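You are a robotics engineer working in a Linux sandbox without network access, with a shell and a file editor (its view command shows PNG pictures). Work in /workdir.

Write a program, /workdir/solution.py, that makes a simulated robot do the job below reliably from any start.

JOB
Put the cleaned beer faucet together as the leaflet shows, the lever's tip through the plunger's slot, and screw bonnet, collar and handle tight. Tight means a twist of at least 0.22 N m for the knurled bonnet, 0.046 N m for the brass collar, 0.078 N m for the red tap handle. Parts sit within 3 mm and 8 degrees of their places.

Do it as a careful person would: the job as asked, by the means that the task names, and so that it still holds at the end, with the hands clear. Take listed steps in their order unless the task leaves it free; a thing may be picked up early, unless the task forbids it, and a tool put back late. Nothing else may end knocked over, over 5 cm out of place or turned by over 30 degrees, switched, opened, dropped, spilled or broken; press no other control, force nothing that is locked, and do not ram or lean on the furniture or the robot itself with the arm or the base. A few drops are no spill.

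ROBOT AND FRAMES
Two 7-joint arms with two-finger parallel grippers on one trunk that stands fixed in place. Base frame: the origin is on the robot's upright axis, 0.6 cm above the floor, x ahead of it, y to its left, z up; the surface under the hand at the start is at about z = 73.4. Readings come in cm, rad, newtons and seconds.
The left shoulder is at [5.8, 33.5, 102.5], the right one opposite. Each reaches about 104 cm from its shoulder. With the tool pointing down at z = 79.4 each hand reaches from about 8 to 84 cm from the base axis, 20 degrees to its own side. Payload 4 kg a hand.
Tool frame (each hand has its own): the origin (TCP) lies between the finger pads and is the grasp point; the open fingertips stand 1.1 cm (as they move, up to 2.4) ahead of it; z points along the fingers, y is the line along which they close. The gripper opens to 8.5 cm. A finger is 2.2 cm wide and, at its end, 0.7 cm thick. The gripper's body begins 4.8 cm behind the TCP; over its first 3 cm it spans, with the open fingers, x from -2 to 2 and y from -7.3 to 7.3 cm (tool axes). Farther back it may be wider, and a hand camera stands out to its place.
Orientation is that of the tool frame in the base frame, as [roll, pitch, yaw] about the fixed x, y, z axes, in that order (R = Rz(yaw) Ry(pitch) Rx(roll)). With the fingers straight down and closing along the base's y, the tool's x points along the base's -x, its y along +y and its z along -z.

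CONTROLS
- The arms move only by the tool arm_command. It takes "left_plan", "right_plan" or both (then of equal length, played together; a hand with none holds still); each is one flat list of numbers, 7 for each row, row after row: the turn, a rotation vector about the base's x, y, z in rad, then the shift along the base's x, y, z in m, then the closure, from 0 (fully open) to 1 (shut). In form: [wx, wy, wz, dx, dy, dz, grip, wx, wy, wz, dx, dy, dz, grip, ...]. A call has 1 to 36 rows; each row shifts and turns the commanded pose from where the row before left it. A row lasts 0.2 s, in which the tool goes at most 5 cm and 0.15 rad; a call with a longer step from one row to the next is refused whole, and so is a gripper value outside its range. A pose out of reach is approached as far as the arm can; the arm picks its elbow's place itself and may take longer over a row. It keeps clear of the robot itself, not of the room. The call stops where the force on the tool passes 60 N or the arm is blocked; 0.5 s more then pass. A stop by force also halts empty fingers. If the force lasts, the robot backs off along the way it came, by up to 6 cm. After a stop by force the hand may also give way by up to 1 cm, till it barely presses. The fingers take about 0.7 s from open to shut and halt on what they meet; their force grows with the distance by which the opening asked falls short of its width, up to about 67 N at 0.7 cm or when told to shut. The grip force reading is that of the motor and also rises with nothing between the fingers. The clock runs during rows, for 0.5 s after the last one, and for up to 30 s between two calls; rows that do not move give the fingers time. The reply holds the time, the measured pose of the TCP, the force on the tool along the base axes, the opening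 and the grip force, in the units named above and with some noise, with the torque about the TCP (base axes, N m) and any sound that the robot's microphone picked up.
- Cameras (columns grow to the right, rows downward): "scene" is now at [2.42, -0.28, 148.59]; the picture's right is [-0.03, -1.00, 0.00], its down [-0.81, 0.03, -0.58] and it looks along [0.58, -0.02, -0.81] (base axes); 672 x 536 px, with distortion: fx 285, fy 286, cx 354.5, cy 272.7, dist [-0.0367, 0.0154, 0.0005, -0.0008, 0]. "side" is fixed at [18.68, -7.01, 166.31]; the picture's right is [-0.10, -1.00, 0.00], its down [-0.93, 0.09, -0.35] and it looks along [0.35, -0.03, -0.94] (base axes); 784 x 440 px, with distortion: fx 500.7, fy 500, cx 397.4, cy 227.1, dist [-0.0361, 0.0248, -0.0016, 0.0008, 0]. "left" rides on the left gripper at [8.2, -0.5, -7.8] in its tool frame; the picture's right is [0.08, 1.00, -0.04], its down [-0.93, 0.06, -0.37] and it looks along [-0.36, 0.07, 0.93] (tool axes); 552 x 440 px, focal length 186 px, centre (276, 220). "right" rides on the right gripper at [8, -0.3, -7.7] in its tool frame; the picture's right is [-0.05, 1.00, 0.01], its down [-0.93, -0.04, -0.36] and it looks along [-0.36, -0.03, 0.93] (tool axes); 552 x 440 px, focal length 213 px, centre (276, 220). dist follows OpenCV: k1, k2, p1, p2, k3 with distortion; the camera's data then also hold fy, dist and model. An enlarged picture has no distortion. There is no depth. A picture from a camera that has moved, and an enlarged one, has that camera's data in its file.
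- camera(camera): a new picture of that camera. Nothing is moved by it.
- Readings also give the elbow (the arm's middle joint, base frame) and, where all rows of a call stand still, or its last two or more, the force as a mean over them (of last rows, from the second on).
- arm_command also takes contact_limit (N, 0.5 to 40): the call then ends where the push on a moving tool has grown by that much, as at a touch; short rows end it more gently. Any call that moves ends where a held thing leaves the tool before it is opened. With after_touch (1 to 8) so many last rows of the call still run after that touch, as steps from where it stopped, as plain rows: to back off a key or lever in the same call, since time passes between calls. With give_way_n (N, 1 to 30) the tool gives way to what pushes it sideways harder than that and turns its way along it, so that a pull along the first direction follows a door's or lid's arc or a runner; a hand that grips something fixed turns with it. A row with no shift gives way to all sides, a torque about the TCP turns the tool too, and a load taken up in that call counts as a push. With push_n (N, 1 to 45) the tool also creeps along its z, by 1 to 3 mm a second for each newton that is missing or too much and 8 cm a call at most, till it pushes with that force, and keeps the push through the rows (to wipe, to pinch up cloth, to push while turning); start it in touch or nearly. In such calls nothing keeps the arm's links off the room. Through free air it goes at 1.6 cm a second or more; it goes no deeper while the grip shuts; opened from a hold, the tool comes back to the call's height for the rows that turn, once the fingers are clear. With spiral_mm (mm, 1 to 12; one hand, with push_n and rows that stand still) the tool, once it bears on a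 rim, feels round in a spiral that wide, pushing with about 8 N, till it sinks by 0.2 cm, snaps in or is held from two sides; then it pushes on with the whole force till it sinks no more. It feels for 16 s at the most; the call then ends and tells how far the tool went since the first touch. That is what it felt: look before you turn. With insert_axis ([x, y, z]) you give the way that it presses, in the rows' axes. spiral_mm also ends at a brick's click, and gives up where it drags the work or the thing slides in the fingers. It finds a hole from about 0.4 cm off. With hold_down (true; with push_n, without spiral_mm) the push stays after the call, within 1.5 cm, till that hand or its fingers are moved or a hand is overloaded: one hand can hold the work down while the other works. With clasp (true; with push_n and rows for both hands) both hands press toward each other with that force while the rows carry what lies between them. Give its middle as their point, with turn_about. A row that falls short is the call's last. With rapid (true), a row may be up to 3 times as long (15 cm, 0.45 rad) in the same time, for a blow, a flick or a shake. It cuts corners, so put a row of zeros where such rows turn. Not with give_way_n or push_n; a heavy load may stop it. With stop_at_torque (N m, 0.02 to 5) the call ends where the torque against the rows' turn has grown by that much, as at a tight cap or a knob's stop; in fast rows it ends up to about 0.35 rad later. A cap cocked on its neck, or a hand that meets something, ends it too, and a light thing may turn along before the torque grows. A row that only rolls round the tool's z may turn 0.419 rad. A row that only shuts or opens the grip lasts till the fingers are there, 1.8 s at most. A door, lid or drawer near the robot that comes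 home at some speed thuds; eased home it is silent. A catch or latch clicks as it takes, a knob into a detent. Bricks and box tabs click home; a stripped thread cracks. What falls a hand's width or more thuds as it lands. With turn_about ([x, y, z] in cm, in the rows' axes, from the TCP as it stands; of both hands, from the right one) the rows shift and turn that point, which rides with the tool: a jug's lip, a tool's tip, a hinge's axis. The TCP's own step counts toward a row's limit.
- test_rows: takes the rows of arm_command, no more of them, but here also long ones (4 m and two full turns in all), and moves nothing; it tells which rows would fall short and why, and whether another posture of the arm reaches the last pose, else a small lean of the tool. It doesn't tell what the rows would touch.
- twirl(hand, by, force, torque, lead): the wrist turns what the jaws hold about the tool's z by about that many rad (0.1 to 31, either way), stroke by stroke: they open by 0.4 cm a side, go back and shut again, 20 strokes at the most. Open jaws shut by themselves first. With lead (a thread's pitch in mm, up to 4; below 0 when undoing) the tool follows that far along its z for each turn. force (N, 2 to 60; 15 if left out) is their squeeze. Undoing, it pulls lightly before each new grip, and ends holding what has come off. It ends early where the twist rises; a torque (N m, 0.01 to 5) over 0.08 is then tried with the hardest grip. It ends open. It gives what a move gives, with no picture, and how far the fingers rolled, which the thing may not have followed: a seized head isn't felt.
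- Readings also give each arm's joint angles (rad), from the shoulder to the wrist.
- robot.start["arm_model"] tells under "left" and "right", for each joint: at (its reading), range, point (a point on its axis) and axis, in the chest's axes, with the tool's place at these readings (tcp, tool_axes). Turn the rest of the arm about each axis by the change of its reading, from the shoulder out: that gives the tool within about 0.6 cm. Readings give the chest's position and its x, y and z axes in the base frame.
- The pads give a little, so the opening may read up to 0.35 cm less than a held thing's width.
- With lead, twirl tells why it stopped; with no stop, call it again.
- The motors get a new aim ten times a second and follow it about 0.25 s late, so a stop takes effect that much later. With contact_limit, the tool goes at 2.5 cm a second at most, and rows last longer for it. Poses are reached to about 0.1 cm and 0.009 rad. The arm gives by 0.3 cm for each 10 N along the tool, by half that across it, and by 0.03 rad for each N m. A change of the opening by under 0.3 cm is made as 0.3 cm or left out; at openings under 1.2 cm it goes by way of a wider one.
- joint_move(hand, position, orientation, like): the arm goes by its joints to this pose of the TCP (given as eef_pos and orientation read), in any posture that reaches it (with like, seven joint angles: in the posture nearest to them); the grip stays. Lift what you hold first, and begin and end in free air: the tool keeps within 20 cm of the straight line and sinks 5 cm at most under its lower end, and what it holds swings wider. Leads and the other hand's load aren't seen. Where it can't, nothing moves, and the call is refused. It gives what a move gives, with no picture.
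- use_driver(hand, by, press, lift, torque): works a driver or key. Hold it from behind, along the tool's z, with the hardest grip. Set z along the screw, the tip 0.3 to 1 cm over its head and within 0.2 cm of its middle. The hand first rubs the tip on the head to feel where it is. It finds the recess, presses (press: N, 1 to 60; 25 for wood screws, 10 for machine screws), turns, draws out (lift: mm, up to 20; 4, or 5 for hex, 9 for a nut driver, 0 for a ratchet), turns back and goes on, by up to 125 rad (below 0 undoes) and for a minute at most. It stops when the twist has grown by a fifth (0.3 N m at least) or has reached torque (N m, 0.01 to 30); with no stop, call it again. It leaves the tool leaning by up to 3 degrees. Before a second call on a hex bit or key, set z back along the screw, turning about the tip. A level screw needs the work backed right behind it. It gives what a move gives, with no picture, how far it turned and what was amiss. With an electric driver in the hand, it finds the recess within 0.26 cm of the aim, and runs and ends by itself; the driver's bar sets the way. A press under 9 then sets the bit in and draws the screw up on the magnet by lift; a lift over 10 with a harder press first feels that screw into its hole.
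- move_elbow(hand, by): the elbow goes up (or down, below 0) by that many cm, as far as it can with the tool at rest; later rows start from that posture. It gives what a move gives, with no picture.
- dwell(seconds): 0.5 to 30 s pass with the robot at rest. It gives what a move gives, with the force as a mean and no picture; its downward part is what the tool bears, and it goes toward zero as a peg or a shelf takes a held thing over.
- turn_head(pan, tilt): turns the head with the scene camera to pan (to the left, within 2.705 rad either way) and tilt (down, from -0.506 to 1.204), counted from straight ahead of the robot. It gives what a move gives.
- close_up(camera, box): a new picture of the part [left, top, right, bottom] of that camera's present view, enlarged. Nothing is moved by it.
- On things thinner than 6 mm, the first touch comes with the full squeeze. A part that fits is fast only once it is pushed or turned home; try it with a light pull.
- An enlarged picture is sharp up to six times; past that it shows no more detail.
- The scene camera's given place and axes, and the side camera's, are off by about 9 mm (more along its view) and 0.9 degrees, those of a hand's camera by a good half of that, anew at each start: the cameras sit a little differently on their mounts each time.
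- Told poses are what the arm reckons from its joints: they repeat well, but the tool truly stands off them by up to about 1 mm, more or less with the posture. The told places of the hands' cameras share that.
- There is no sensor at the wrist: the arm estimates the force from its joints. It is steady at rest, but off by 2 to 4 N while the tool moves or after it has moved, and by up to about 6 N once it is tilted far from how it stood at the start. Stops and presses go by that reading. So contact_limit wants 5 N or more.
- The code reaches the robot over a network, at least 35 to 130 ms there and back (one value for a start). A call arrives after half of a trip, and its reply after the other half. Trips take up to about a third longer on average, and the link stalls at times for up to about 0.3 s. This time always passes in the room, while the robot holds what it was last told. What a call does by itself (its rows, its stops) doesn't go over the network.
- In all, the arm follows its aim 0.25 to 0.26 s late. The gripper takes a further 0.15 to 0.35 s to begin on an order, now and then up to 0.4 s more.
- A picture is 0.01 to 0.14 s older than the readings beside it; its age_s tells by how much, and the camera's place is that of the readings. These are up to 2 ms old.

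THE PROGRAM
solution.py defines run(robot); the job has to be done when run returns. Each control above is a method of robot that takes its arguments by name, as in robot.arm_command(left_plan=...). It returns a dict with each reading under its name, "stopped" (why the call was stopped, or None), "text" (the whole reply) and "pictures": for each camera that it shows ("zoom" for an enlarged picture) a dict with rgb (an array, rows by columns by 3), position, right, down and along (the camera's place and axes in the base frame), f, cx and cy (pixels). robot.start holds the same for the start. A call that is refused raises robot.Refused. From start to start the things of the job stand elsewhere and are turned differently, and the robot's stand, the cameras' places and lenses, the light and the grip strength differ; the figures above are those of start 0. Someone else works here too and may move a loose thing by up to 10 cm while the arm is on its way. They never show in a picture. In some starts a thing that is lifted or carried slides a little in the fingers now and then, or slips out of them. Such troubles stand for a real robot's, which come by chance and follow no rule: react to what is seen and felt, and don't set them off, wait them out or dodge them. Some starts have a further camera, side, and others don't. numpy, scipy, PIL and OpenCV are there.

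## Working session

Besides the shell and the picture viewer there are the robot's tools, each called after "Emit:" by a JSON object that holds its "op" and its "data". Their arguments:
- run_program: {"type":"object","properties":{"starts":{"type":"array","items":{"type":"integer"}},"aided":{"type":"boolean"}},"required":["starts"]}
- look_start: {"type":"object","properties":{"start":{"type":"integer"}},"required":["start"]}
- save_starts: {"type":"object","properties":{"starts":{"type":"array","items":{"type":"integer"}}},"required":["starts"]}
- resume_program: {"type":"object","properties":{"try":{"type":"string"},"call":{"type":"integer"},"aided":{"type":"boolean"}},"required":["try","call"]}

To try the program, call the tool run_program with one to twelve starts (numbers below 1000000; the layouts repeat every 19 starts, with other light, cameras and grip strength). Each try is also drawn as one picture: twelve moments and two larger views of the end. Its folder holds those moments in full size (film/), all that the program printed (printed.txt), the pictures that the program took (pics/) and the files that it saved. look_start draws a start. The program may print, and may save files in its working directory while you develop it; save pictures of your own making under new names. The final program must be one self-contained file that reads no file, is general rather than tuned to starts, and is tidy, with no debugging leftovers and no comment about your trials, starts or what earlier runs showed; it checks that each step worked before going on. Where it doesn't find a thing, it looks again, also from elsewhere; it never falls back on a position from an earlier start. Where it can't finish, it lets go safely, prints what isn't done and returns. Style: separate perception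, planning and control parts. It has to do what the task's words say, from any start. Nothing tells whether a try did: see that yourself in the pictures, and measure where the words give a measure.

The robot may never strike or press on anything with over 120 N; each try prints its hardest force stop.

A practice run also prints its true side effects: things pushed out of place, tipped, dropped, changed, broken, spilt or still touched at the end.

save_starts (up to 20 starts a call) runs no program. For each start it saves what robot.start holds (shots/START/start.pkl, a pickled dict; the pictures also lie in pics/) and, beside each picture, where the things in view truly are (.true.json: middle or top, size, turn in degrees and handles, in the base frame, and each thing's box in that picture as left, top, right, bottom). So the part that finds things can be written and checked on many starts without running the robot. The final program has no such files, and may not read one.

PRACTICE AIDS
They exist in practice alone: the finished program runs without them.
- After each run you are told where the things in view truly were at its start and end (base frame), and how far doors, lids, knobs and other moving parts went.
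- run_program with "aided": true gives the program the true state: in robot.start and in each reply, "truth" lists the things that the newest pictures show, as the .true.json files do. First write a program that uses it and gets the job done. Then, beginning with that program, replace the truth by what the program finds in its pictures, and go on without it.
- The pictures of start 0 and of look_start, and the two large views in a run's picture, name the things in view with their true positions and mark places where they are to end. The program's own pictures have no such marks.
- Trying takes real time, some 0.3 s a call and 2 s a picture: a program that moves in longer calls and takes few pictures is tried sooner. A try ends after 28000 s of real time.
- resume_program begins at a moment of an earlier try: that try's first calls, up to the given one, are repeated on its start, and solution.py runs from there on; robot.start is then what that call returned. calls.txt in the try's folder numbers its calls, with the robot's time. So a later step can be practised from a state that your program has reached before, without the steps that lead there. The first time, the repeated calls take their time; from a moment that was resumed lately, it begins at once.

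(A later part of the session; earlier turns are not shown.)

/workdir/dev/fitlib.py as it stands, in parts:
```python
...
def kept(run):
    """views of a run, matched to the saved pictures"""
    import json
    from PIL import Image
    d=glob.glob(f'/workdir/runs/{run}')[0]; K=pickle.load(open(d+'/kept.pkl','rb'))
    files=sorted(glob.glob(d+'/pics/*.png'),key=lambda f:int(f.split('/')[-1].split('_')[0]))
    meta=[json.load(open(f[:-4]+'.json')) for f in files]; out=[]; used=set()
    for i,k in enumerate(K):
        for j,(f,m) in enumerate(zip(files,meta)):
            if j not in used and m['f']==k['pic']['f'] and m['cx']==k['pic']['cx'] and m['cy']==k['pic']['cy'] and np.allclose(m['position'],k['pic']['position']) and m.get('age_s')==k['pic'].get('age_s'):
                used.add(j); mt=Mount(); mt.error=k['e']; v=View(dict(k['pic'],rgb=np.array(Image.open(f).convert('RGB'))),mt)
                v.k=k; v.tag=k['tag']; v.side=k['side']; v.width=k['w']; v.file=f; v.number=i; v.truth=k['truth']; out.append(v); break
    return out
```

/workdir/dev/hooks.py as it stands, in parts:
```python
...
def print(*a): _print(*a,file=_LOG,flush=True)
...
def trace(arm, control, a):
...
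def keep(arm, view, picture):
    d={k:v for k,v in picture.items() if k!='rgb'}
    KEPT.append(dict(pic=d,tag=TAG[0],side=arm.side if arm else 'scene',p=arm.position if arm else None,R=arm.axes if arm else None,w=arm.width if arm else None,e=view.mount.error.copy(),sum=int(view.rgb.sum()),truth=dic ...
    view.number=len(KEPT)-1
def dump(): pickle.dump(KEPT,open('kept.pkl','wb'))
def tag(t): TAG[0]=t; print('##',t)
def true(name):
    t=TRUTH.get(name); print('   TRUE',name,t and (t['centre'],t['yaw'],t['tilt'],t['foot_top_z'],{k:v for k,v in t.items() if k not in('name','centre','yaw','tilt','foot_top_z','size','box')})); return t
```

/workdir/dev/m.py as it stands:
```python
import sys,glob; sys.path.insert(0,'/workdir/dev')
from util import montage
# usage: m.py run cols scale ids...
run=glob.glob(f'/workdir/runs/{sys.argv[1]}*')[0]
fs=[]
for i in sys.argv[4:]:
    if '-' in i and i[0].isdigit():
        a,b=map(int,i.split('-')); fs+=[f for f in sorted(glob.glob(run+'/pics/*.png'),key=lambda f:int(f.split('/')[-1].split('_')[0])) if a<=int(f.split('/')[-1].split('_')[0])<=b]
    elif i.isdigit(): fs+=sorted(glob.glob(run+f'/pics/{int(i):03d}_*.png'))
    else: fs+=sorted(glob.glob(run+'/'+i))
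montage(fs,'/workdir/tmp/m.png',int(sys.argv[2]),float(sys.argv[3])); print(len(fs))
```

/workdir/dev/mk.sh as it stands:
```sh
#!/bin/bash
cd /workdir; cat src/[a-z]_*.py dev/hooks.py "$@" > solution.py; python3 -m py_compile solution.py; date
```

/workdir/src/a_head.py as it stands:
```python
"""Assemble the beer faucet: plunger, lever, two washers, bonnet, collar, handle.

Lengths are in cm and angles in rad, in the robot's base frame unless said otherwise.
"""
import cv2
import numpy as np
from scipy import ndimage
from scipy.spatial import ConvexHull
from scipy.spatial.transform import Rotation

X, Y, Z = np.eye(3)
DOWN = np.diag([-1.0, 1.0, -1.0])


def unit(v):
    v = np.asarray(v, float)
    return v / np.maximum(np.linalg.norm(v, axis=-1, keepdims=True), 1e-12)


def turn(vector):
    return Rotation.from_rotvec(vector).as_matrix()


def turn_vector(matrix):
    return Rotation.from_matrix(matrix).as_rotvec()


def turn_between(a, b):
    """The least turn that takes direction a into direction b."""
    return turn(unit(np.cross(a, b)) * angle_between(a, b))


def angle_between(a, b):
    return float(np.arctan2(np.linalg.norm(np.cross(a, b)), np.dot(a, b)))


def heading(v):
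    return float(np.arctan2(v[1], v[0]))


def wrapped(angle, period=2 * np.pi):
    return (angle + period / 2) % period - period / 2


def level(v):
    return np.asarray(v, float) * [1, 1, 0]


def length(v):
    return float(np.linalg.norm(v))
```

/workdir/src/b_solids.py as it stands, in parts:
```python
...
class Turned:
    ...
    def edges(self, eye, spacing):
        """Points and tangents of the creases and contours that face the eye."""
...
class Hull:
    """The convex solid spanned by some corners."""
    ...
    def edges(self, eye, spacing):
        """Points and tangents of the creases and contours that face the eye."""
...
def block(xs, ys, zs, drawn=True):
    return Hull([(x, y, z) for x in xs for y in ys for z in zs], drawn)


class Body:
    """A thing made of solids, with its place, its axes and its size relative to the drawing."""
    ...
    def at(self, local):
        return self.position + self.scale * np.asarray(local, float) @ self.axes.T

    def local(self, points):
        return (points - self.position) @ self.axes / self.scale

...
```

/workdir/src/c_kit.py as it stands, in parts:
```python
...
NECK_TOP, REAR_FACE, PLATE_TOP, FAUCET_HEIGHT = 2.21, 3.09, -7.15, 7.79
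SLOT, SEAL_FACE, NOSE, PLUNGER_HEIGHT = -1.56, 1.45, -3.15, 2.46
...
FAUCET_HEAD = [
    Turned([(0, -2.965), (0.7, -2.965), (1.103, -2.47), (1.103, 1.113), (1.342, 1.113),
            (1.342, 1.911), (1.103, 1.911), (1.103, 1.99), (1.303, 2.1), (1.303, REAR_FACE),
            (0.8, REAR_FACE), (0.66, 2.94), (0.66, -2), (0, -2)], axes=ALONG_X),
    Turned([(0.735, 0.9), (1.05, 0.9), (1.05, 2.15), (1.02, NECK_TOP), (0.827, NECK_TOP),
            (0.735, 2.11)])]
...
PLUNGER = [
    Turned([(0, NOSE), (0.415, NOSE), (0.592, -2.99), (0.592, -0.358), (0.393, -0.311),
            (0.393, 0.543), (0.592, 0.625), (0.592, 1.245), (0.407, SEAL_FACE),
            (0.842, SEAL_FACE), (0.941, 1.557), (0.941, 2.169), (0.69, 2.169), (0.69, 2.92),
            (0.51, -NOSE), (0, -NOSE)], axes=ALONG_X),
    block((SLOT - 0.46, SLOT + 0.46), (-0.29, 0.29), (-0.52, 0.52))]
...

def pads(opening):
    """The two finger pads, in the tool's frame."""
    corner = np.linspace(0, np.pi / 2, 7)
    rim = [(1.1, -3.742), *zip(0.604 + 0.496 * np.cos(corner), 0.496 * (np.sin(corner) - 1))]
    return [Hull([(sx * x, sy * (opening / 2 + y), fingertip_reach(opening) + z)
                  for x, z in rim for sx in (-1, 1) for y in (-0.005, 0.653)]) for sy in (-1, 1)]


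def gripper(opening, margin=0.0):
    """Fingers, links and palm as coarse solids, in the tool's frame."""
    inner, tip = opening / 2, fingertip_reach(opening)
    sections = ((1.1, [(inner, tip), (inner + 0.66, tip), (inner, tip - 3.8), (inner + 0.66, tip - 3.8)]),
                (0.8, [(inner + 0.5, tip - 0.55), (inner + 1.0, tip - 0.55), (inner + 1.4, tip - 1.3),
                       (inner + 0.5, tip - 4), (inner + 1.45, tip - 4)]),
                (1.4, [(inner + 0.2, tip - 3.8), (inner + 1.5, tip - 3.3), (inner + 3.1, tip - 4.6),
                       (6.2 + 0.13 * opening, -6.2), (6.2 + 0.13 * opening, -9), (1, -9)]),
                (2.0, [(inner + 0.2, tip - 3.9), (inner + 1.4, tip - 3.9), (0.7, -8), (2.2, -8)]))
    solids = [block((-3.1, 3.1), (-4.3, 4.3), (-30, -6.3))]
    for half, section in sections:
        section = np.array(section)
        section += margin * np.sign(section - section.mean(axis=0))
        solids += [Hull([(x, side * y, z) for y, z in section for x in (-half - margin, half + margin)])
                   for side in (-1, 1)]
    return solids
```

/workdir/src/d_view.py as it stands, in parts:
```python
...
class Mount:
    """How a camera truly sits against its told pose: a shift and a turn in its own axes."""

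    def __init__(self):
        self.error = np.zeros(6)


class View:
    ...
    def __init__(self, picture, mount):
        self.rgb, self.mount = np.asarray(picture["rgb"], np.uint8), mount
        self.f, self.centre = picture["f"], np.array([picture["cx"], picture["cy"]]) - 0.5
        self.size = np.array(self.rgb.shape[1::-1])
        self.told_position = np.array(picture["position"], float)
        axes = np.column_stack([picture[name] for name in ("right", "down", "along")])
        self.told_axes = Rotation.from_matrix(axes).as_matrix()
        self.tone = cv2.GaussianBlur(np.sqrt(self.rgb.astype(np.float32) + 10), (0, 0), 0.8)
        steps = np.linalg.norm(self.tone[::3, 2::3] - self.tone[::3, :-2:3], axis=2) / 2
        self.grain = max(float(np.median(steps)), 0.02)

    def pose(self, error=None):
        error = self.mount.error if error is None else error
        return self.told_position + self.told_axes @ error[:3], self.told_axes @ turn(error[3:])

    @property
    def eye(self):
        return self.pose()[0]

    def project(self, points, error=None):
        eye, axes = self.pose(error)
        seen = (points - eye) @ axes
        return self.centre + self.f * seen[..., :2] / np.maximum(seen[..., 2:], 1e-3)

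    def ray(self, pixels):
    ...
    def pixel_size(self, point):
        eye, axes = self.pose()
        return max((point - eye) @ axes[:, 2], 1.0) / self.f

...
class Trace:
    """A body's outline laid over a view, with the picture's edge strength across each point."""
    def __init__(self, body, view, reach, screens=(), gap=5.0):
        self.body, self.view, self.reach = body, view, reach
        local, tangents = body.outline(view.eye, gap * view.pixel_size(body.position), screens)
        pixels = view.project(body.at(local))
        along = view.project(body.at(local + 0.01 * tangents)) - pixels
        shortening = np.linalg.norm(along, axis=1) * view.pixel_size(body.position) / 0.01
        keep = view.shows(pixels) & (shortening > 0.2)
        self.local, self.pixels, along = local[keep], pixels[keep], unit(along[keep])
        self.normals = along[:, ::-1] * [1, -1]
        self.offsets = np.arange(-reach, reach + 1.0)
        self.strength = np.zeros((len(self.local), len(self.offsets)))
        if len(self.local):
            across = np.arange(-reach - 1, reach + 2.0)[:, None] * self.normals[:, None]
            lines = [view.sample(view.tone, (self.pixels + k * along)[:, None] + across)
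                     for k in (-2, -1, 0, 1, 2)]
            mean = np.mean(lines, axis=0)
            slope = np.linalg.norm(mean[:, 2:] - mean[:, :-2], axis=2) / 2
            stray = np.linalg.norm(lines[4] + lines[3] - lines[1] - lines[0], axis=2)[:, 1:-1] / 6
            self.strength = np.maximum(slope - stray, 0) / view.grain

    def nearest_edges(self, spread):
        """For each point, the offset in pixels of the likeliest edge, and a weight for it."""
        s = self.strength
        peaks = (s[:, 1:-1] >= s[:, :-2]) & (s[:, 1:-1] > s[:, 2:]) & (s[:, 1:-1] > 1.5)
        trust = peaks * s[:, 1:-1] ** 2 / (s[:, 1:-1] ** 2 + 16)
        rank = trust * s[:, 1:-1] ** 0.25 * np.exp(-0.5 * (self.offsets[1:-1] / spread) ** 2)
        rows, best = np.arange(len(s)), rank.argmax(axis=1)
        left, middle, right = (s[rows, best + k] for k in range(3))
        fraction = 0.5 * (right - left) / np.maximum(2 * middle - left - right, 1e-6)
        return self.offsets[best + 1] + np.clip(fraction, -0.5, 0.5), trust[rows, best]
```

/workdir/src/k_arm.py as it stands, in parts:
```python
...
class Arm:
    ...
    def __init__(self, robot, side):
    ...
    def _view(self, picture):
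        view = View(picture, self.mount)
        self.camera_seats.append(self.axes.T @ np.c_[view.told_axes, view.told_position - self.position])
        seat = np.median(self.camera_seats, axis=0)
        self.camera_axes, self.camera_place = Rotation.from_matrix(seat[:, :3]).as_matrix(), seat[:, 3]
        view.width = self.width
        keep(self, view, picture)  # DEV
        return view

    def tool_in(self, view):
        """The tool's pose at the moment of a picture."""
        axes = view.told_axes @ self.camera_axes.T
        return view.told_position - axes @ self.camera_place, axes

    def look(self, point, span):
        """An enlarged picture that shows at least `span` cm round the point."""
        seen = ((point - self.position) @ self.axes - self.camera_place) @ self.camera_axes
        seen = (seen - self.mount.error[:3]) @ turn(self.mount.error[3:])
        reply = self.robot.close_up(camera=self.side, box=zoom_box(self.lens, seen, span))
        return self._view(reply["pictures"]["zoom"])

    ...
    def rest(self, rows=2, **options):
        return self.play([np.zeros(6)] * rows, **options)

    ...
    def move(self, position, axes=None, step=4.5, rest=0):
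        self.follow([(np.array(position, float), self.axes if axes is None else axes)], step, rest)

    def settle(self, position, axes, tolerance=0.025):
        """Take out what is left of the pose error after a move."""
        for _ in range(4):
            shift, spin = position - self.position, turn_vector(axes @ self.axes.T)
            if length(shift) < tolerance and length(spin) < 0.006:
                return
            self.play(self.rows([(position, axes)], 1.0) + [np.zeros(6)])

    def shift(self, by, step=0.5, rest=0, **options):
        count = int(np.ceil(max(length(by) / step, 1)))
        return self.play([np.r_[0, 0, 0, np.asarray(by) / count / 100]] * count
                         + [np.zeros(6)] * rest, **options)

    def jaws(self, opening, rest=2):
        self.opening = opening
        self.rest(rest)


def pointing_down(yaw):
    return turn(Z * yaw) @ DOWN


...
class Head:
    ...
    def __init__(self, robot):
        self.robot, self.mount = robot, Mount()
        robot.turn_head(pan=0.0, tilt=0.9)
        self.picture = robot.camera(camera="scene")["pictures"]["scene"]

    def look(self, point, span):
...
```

View /workdir/tmp/m.png

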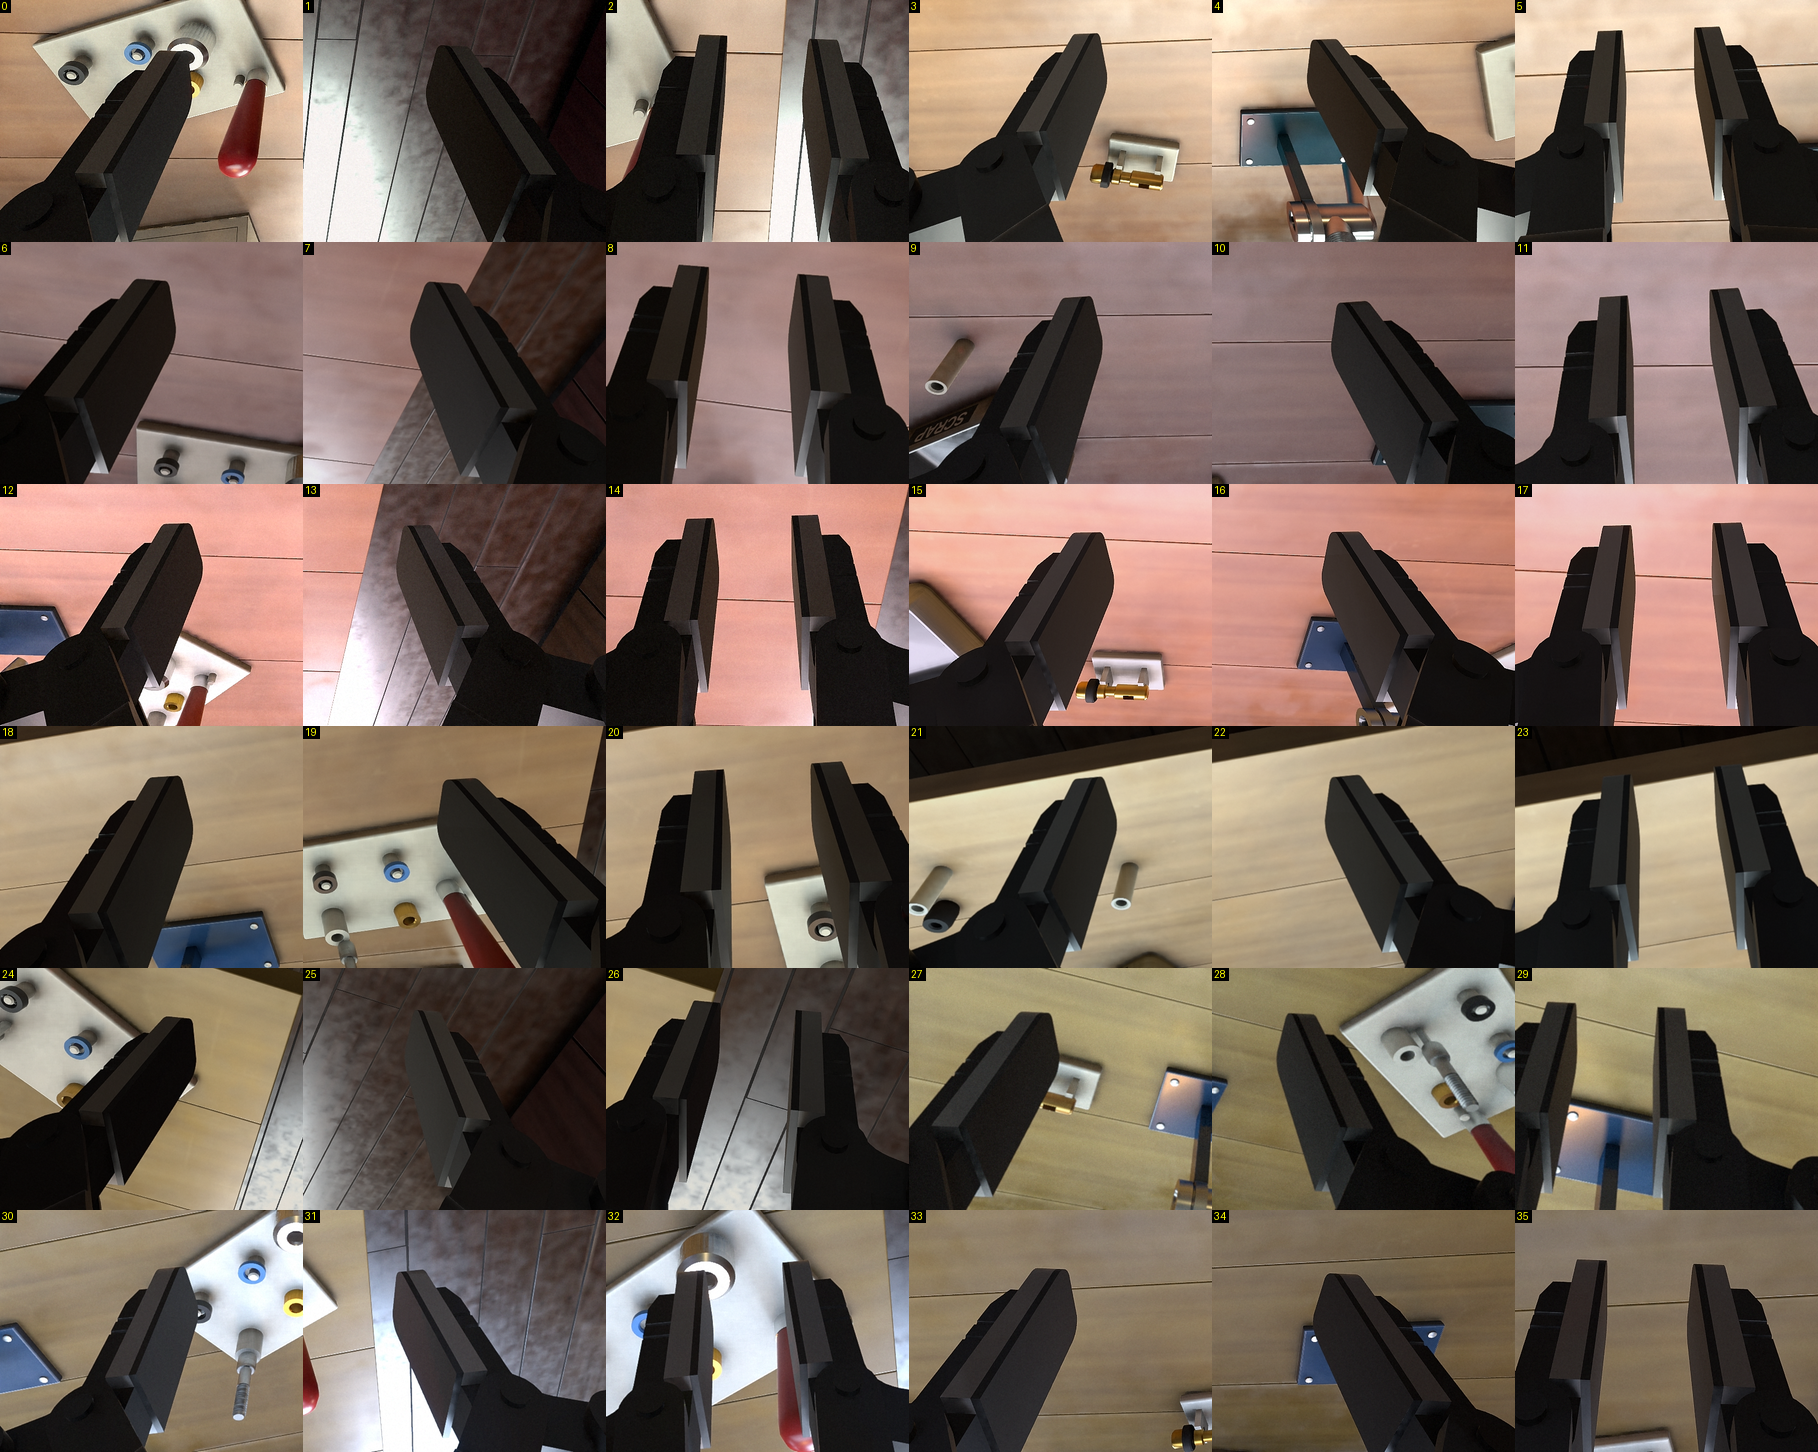

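View /workdir/tmp/m2.png

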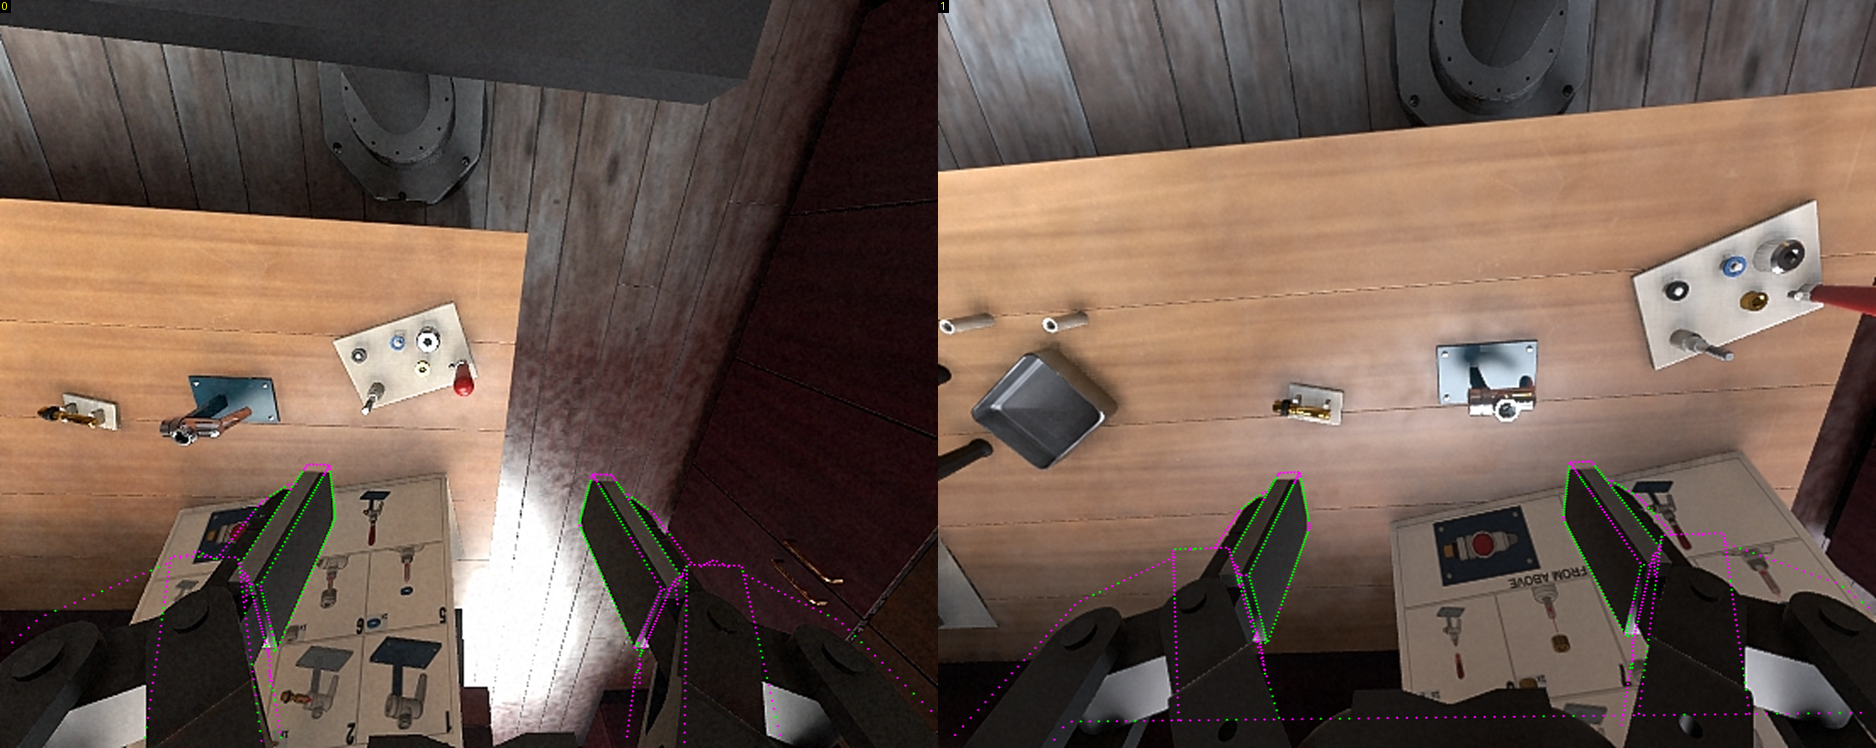

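View /workdir/tmp/m3.png

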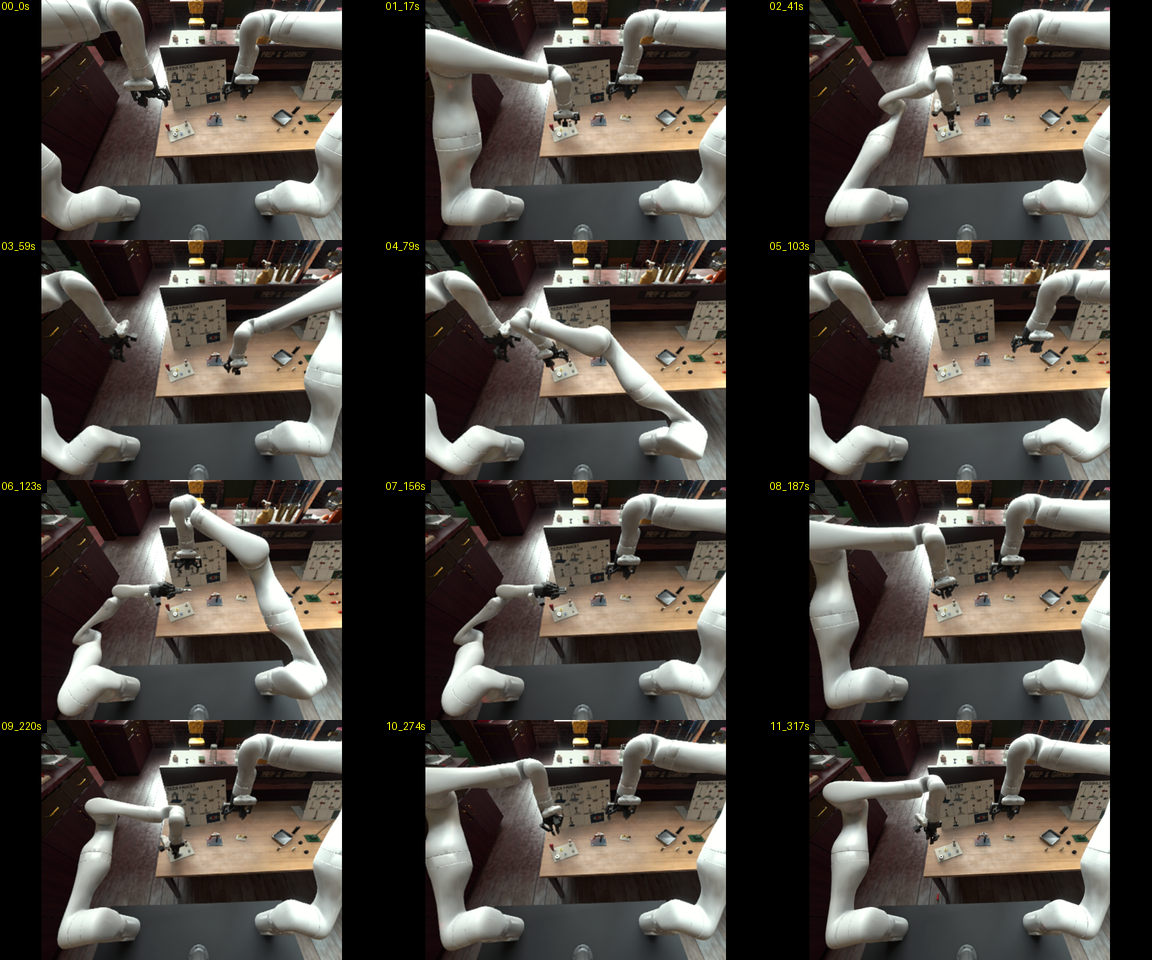

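```bash
cd /workdir && python3 - <<'EOF'
import re
s=open('src/a_head.py').read()
s=s.replace("import cv2\n","import copy\nfrom functools import lru_cache\n\nimport cv2\n",1)
open('src/a_head.py','w').write(s)
s=open('src/c_kit.py').read()
s=s.replace("def pads(opening):","@lru_cache(maxsize=32)\ndef pads(opening):").replace("def gripper(opening, margin=0.0):","@lru_cache(maxsize=32)\ndef gripper(opening):")
s=s[:s.index("    solids = [block((-3.1")]+'''    return [block((-3.1, 3.1), (-4.3, 4.3), (-30, -6.3))] + [
        Hull([(x, side * y, z) for y, z in section for x in (-half, half)])
        for half, section in sections for side in (-1, 1)]


'''
open('src/c_kit.py','w').write(s)
s=open('src/d_view.py').read()
s=s.replace("""        self.grain = max(float(np.median(steps)), 0.02)
""","""        self.grain = max(float(np.median(steps)), 0.02)
        self.hand, self.edge_maps = None, {}

    @property
    def screens(self):
        return [self.hand] if self.hand else []

    def from_tool(self):
        \"\"\"The same picture with everything told in the frame of the tool that carries the camera.\"\"\"
        view = copy.copy(self)
        view.told_position = self.hand.local(self.told_position)
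        view.told_axes = self.hand.axes.T @ self.told_axes
        view.hand = Body(self.hand.solids, np.zeros(3))
        return view
""")
s=s.replace("gap * view.pixel_size(body.position), screens)","gap * view.pixel_size(body.position),\n                                       [*screens, *view.screens])")
open('src/d_view.py','w').write(s)
s=open('src/k_arm.py').read()
s=s.replace("""        view.width = self.width
""","""        axes = view.told_axes @ self.camera_axes.T
        view.hand = Body(gripper(round(self.width, 1)), view.told_position - axes @ self.camera_place, axes)
""")
a=s.index("    def tool_in"); b=s.index("    def look")
s=s[:a]+s[b:]
open('src/k_arm.py','w').write(s)
s=open('dev/hooks.py').read()
s=s.replace("w=arm.width if arm else None,","w=arm.width if arm else None,hand=(view.hand.position,view.hand.axes) if arm else None,")
open('dev/hooks.py','w').write(s)
s=open('dev/fitlib.py').read()
s=s.replace("out.append(v); break","out.append(v)\n                if k['side']!='scene': v.hand=Body(gripper(round(k['w'],1)),*(k.get('hand') or (k['p'],k['R'])))\n                break")
open('dev/fitlib.py','w').write(s)
EOF
cat > src/e_fit.py <<'EOF'
def adjust(sightings, count, spreads, play, screens=()):
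    """Lay outlines on the pictures' edges.

    `sightings(state)` lists (body, view, camera error) for a state of `count` numbers that
    are each expected to lie within about one of zero. Each view may be off by `play` cm.
    Gives the best state and the share of the outlines that then lies on edges.
    """
    first = sightings(np.zeros(count))
    state = np.zeros(count + 2 * len(first))

    def placed(state):
        slips = play * state[count:].reshape(-1, 2)
        return [(body.moved(view.told_axes[:, :2] @ slip), view.mounted(error))
                for (body, view, error), slip in zip(sightings(state[:count]), slips)]

    for spread in spreads:
        traces = [Trace(body, view, int(2 * spread + 2), screens) for body, view in placed(state)]
        offsets, trust = np.hstack([trace.nearest_edges(spread) for trace in traces])
        if len(offsets) < 12:
            return state[:count], 0.0
        slopes = np.column_stack([
            np.concatenate([trace.travel(*pair) for trace, pair in zip(traces, placed(state + nudge))])
            for nudge in 1e-3 * np.eye(len(state))]) / 1e-3
        step = np.zeros(len(state))
        for width in spread * np.array([1, 0.7, 0.5, 0.4, 0.4, 0.4]):
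            weights = 0.1 * trust / (1 + ((offsets - slopes @ step) / width) ** 2) ** 2
            weights *= min(1, 4 / spread ** 2)
            normal = slopes.T @ (slopes * weights[:, None]) + np.eye(len(state))
            step = np.linalg.solve(normal, slopes.T @ (weights * offsets) - state)
        state += step
    return state[:count], float(np.mean(trust * (abs(offsets - slopes @ step) < 1.3)))


def fit(body, views, shift=0.3, spin=0.0, growth=0.0, screens=(), spreads=(6, 4, 2.5, 1.5, 1.5), play=0.02):
    """The body moved onto its outline in the views, by about the given shift, spin and growth."""
    def moved(state):
        return body.moved(state[:3] * shift, state[3:6] * spin, state[6] * growth)

    state, support = adjust(lambda state: [(moved(state), view, view.mount.error) for view in views],
                            7, spreads, play, screens)
    found = moved(state)
    found.support = support
    return found


def calibrate(mount, pad_views, landmark=None, views=()):
    """Find how a hand camera sits, from its pictures of the pads and of a thing that stands still."""
    before = mount.error.copy()

    def moved(state):
        return landmark.moved(0.5 * state[6:9], 0.03 * state[9] * Z, 0.04 * state[10])

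    def error(state):
        return before + state[:6] * [0.5, 0.5, 0.7, 0.015, 0.015, 0.015]

    def sightings(state):
        return ([(Body(pads(opening), np.zeros(3)), view, error(state)) for opening, view in pad_views]
                + [(moved(state), view, error(state)) for view in views])

    spreads = (4, 2.5, 1.5, 1.5) if views else (14, 10, 7, 5, 3, 2, 1.5, 1.5)
    state, support = adjust(sightings, 11 if views else 6, spreads, 0.004)
    mount.error = error(state)
    return support, moved(state) if views else None


EOF
python3 - <<'EOF'
s=open('/workdir/src/d_view.py').read()
s=s.replace('''    def __init__(self):
        self.error = np.zeros(6)
''','''    def __init__(self, error=(0.0,) * 6):
        self.error = np.array(error)
''')
s=s.replace('''    def pose(self, error=None):
        error = self.mount.error if error is None else error
''','''    def mounted(self, error):
        view = copy.copy(self)
        view.mount = Mount(error)
        return view

    def pose(self, error=None):
        error = self.mount.error if error is None else error
''')
s=s.replace('''    def nearest_edges(self''','''    def travel(self, body, view):
        """How many pixels each point goes across its edge, were the body and view as given."""
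        return ((view.project(body.at(self.local)) - self.pixels) * self.normals).sum(axis=1)

    def nearest_edges(self''')
open('/workdir/src/d_view.py','w').write(s)
EOF
cat > dev/x0.py <<'EOF'
def setup(robot):
    L,R=Arm(robot,'left'),Arm(robot,'right')
    L.mount.error=np.r_[-0.193,0.247,0.717,np.radians([-0.452,-0.205,0.384])]; R.mount.error=np.r_[0.114,0.409,-0.796,np.radians([0.715,-0.391,0.348])]
    for t in robot.start.get('truth',[]): TRUTH[t['name']]=t
    return L,R,Body(FAUCET_HEAD,[57.12,-12.95,81.13],turn(Z*-1.56))
def show(name,b): print('  FIT',name,b.position,'rot',turn_vector(b.axes),'ax',b.axes[:,0],b.axis,'s%.3f sup%.2f'%(b.scale,b.support)); return b
def tool(a): return Body([],a.position,a.axes)
def in_tool(a,b): return Body(b.solids,(b.position-a.position)@a.axes,a.axes.T@b.axes,b.scale)
def in_base(a,b): return Body(b.solids,a.position+a.axes@b.position,a.axes@b.axes,b.scale)
def pose_for(held,position,axes):
    A=axes@held.axes.T; return position-A@held.position,A
def go(a,p,A): a.move(p,A,rest=1); a.settle(np.array(p,float),A)
EOF
cat > dev/e5.py <<'EOF'
def run(robot):
  try:
    L,R,F=setup(robot); L.move([35,40,104],DOWN)
    tag('plunger'); P=Body(PLUNGER,[59.73,-33.69,75.81],turn(Z*np.radians(-103)))
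    A=pointing_down(heading(P.axes[:,0])); R.opening=4.0
    R.move(P.at([2.2,0,6]),A,rest=2); v=R.look(P.position,3.3); P=show('plunger',fit(P,[v],[.3,.3,.05],[.01,.01,.05],spreads=(12,8,5,3,2,1.5)))
    A=pointing_down(heading(P.axes[:,0]))
    go(R,P.at([2.75,0,1.4]),A); R.look(P.position,3.3); R.jaws(1.0,5); v=R.look(P.position,3.3); true('valve plunger')
    H=show('held',fit(in_tool(R,P),[v.from_tool()],.15,.05))
    R.move(R.position+Z*6,rest=1); v=R.look(in_base(R,H).position,3.3); H=show('held',fit(H,[v.from_tool()],.15,.05))
    tag('insert'); p,A=pose_for(H,F.at([REAR_FACE-NOSE+6,0,0]),F.axes); R.move(p,A,rest=2); v1=R.look(F.at([1,0,0]),3.5)
    p,A=pose_for(H,F.at([REAR_FACE-NOSE+1,0,0]),F.axes); R.move(p,A,rest=2); v2=R.look(F.at([1,0,0]),3.5)
    show('f1',fit(F,[v1],.2,[0,0,.02])); show('f2',fit(F,[v2],.2,[0,0,.02])); F=show('faucet',fit(F,[v1,v2],.2,[0,0,.02]))
    v=R.look(in_base(R,H).position,3.3); H=show('held',fit(H,[v.from_tool()],.15,.05))
    go(R,*pose_for(H,F.at([REAR_FACE-NOSE+.3,0,0]),F.axes)); R.rest(); R.look(F.at([3,0,0]),2); true('valve plunger')
    for d in (.8,.8,1,1,.7,.4,.3,.2,.2):
        r=R.shift(-F.axes[:,0]*d,step=.15,rest=2,contact_limit=12); print('   at',F.local(in_base(R,H).position))
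        if r['stopped']: break
    v=R.look(F.at([2,0,0]),3); R.rest(); true('valve plunger')
    R.jaws(4,4); R.look(F.at([2,0,0]),3); R.move(R.position+Z*6+F.axes[:,0]*4,rest=1); R.look(F.position,3); R.rest(); true('valve plunger')
  finally: dump()
EOF
dev/mk.sh dev/x0.py dev/e5.py
```

```text
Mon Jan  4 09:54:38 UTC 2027
```

Emit:
{"op": "run_program", "data": {"starts": [0], "aided": true}}

```text
start 0: the program ran to its end; ended at 46 s after 41 calls; force stops 0; side effects: none; picture: runs/009_start0/film.png
truly, at the start (base frame, cm): valve plunger middle [59.7, -33.6, 75.8], turned -103.0 degrees; ball lever middle [54.0, 7.2, 77.5], turned -69.0 degrees; black ball washer middle [48.8, 5.1, 75.4], turned -57.0 degrees; blue friction washer middle [46.8, 10.1, 75.3], turned -65.0 degrees; knurled bonnet middle [46.1, 14.1, 75.3], turned -115.0 degrees; brass collar middle [50.4, 13.4, 74.6], turned 43.0 degrees; red tap handle middle [49.7, 18.8, 78.2], turned 97.0 degrees; plunger rest middle [59.9, -32.7, 74.5], turned -103.0 degrees; drying board middle [49.4, 11.2, 74.7], turned -69.0 degrees; faucet leaflet middle [82.7, -1.8, 87.2], turned -78.0 degrees
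truly, at the end (base frame, cm): valve plunger middle [57.1, -14.4, 81.0], turned -89.0 degrees; ball lever middle [54.0, 7.2, 77.5], turned -69.0 degrees; black ball washer middle [48.8, 5.1, 75.4], turned -57.0 degrees; blue friction washer middle [46.8, 10.1, 75.3], turned -65.0 degrees; knurled bonnet middle [46.1, 14.1, 75.3], turned -115.0 degrees; brass collar middle [50.4, 13.4, 74.6], turned 43.0 degrees; red tap handle middle [49.7, 18.8, 78.2], turned 97.0 degrees; plunger rest middle [59.9, -32.7, 74.5], turned -103.0 degrees; faucet leaflet middle [82.7, -1.8, 87.2], turned -78.0 degrees; drying board middle [49.4, 11.2, 74.7], turned -69.0 degrees; white spacer middle [48.6, -56.9, 75.2], turned -56.0 degrees
```

```bash
cd /workdir && cat runs/009_start0/log.txt; python3 dev/m.py 009 4 .85 1-100
```

```text
  [2.1] l  n6 d[-7.48 22.32 -3.89]  p[ 34.98  40.04 104.03] lean[-0.006 -0.001] yaw0.001 f[ 0.1 -1.3 -1.1] mz-0.12 w8.53 g0.2 
## plunger
  [5.7] r  n15 d[  8.69 -15.76 -21.55]  p[ 59.26 -35.8   81.75] lean[-0.004  0.001] yaw-1.796 f[-0.1 -0.4  0.2] mz-0.09 w4.01 g0.0 
  FIT plunger [ 59.77  -33.729  75.818] rot [ 0.     0.    -1.795] ax [-0.223 -0.975 -0.   ] [-0. -0.  1.] s1.000 sup0.66
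  [7.0] r  n3 d[-0.1  -0.61 -4.53]  p[ 59.12 -36.46  77.23] lean[ 0.005 -0.002] yaw-1.797 f[ 0.9 -1.7  0.2] mz-0.14 w4.01 g0.0 
  [7.9] r  n2 d[ 0.04  0.05 -0.01]  p[ 59.22 -36.34  77.21] lean[-0.004 -0.001] yaw-1.797 f[ 1.3 -0.4 -1.5] mz-0.06 w4.01 g0.0 
  [8.9] r  n2 d[-0.06 -0.07  0.01]  p[ 59.09 -36.43  77.23] lean[ 0.005 -0.002] yaw-1.796 f[ 1.3 -0.4 -0.1] mz-0.15 w4.01 g0.0 
  [9.9] r  n2 d[ 0.07  0.02 -0.01]  p[ 59.21 -36.43  77.21] lean[-0.003 -0.001] yaw-1.796 f[ 1.5 -1.1 -1.1] mz-0.04 w4.01 g0.1 
  [10.8] r  n2 d[-0.05  0.02  0.01]  p[ 59.21 -36.43  77.22] lean[-0.003 -0.001] yaw-1.796 f[ 1.6 -1.1 -1.1] mz-0.03 w4.01 g0.1 
  [13.2] r  n5 d[0. 0. 0.]  p[ 59.1  -36.43  77.24] lean[ 0.005 -0.002] yaw-1.796 f[ 0.6 -0.9  0.2] mz-0.10 w1.87 g44.4 
   TRUE valve plunger ([59.7, -33.6, 75.8], -103.0, 1, [74.8, 76.8], {})
  FIT held [2.798 0.028 1.407] rot [-0.016  3.14   0.019] ax [-1.    -0.01  -0.001] [ 0.001  0.012 -1.   ] s1.000 sup0.64
  [14.6] r  n3 d[0. 0. 6.]  p[ 59.21 -36.43  83.26] lean[0.005 0.003] yaw-1.796 f[ 0.8  0.  -0.7] mz-0.10 w1.87 g44.5 
  FIT held [2.804 0.024 1.402] rot [-0.018  3.14   0.023] ax [-1.    -0.011 -0.001] [ 0.001  0.015 -1.   ] s1.000 sup0.73
## insert
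  [16.1] r  n4 d[-1.94  8.43 -0.73]  p[ 57.22 -27.97  82.52] lean[-0.002 -0.016] yaw-1.552 f[ 0.4 -1.4 -2.2] mz-0.08 w1.87 g44.8 
  [17.5] r  n4 d[-0.    4.97  0.01]  p[ 57.2  -22.99  82.52] lean[ 0.    -0.016] yaw-1.545 f[ 0.4 -1.4 -1.5] mz-0.05 w1.87 g44.1 
  FIT f1 [ 57.12 -12.95  81.13] rot [ 0.    0.   -1.56] ax [ 0.011 -1.     0.   ] [0. 0. 1.] s1.000 sup0.00
  FIT f2 [ 57.212 -12.982  81.142] rot [ 0.     0.    -1.562] ax [ 0.009 -1.     0.   ] [0. 0. 1.] s1.000 sup0.62
  FIT faucet [ 57.212 -12.982  81.142] rot [ 0.     0.    -1.562] ax [ 0.009 -1.     0.   ] [0. 0. 1.] s1.000 sup0.62
  FIT held [2.801 0.034 1.4  ] rot [-0.017  3.141  0.034] ax [-1.    -0.011 -0.   ] [ 0.     0.022 -1.   ] s1.000 sup0.72
  [18.7] r  n2 d[0.06 0.67 0.02]  p[ 57.18 -22.33  82.5 ] lean[ 0.    -0.025] yaw-1.553 f[ 1.4 -1.5 -1.7] mz-0.08 w1.87 g44.8 
  [19.7] r  n2 d[0.08 0.01 0.04]  p[ 57.34 -22.33  82.6 ] lean[ 0.    -0.016] yaw-1.554 f[ 0.6 -0.8 -1.8] mz-0.12 w1.87 g44.3 
  [20.6] r  n2 d[-0.08  0.01 -0.06]  p[ 57.27 -22.35  82.51] lean[ 0.    -0.025] yaw-1.554 f[ 0.3 -1.8 -0.3] mz-0.08 w1.87 g44.0 
  [21.6] r  n2 d[-0.01  0.03  0.03]  p[ 57.3  -22.26  82.51] lean[-0.001 -0.025] yaw-1.545 f[ 1.5 -1.  -0.2] mz-0.08 w1.87 g44.1 
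  [22.6] r  n2 d[-0.04 -0.06  0.03]  p[ 57.23 -22.33  82.58] lean[ 0.009 -0.015] yaw-1.554 f[ 2.4 -0.1 -1.7] mz-0.06 w1.87 g44.4 
  [23.5] r  n2 d[0. 0. 0.]  p[ 57.21 -22.33  82.57] lean[ 0.009 -0.015] yaw-1.554 f[ 2.3 -0.1 -1.6] mz-0.06 w1.87 g44.5 
   TRUE valve plunger ([57.1, -19.4, 81.1], -89.0, 0, [80.2, 82.1], {})
  [25.7] r  n8 d[-0.01  0.8   0.  ] {'contact_limit': 12} p[ 57.26 -21.56  82.54] lean[ 0.009 -0.015] yaw-1.554 f[ 1.5 -3.4 -0. ] mz-0.05 w1.87 g44.2 
   at [5.764 0.004 0.024]
  [27.9] r  n8 d[-0.01  0.8   0.  ] {'contact_limit': 12} p[ 57.25 -20.82  82.54] lean[ 0.009 -0.015] yaw-1.554 f[ 0.8 -2.6 -0.6] mz0.01 w1.87 g44.5 
   at [5.024 0.001 0.024]
  [30.2] r  n9 d[-0.01  1.    0.  ] {'contact_limit': 12} p[ 57.26 -19.76  82.58] lean[ 0.009 -0.015] yaw-1.554 f[ 0.4 -1.8 -0.9] mz-0.22 w1.87 g44.1 
   at [3.964 0.02  0.064]
  [32.6] r  n9 d[-0.01  1.    0.  ] {'contact_limit': 12} p[ 57.27 -18.82  82.56] lean[ 0.009 -0.015] yaw-1.554 f[-0.7 -3.  -0.4] mz-0.06 w1.87 g44.9 
   at [3.024 0.038 0.044]
  [34.6] r  n7 d[-0.01  0.7   0.  ] {'contact_limit': 12} p[ 57.27 -18.09  82.56] lean[ 0.009 -0.015] yaw-1.554 f[-0.2 -1.  -1.2] mz-0.05 w1.87 g44.6 
   at [2.294 0.045 0.044]
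  [36.1] r  n5 d[-0.   0.4  0. ] {'contact_limit': 12} p[ 57.25 -17.75  82.54] lean[ 0.007 -0.015] yaw-1.554 f[ 0.9 -2.5 -1.2] mz-0.08 w1.87 g44.1 
   at [1.957 0.028 0.018]
  [37.5] r  n4 d[-0.   0.3  0. ] {'contact_limit': 12} p[ 57.24 -17.45  82.58] lean[ 0.009 -0.015] yaw-1.554 f[ 2.8 -5.2  0.1] mz-0.05 w1.87 g44.2 
   at [1.654 0.021 0.064]
  [38.8] r  n4 d[-0.   0.2  0. ] {'contact_limit': 12} p[ 57.24 -17.33  82.58] lean[ 0.007 -0.015] yaw-1.555 f[ 1.8 -7.7  0.7] mz0.00 w1.87 g44.3 
   at [1.537 0.024 0.058]
  [40.2] r  n4 d[-0.   0.2  0. ] {'contact_limit': 12} p[ 57.25 -17.32  82.55] lean[ 0.005 -0.015] yaw-1.555 f[  1.1 -10.3   1.1] mz0.02 w1.87 g44.2 
   at [1.53  0.033 0.022]
  [41.2] r  n2 d[0. 0. 0.]  p[ 57.25 -17.32  82.54] lean[ 0.005 -0.015] yaw-1.555 f[  1.1 -10.3   1.1] mz0.01 w1.87 g43.7 
   TRUE valve plunger ([57.2, -14.4, 81.1], -89.0, 0, [80.1, 82.0], {})
  [43.4] r  n4 d[0. 0. 0.]  p[ 57.24 -17.33  82.54] lean[ 0.005 -0.015] yaw-1.555 f[ 1.7 -5.2 -0.1] mz-0.02 w3.94 g0.1 
  [44.6] r  n3 d[ 0.04 -4.    6.  ]  p[ 57.28 -21.08  88.59] lean[ 0.005 -0.02 ] yaw-1.556 f[ 1.4  0.3 -0.3] mz-0.13 w3.94 g0.0 
  [45.6] r  n2 d[0. 0. 0.]  p[ 57.26 -21.03  88.53] lean[ 0.005 -0.02 ] yaw-1.556 f[ 1.1 -0.1 -0.2] mz-0.15 w3.94 g0.0 
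   TRUE valve plunger ([57.1, -14.4, 81.0], -89.0, 3, [80.1, 82.0], {})
11
```

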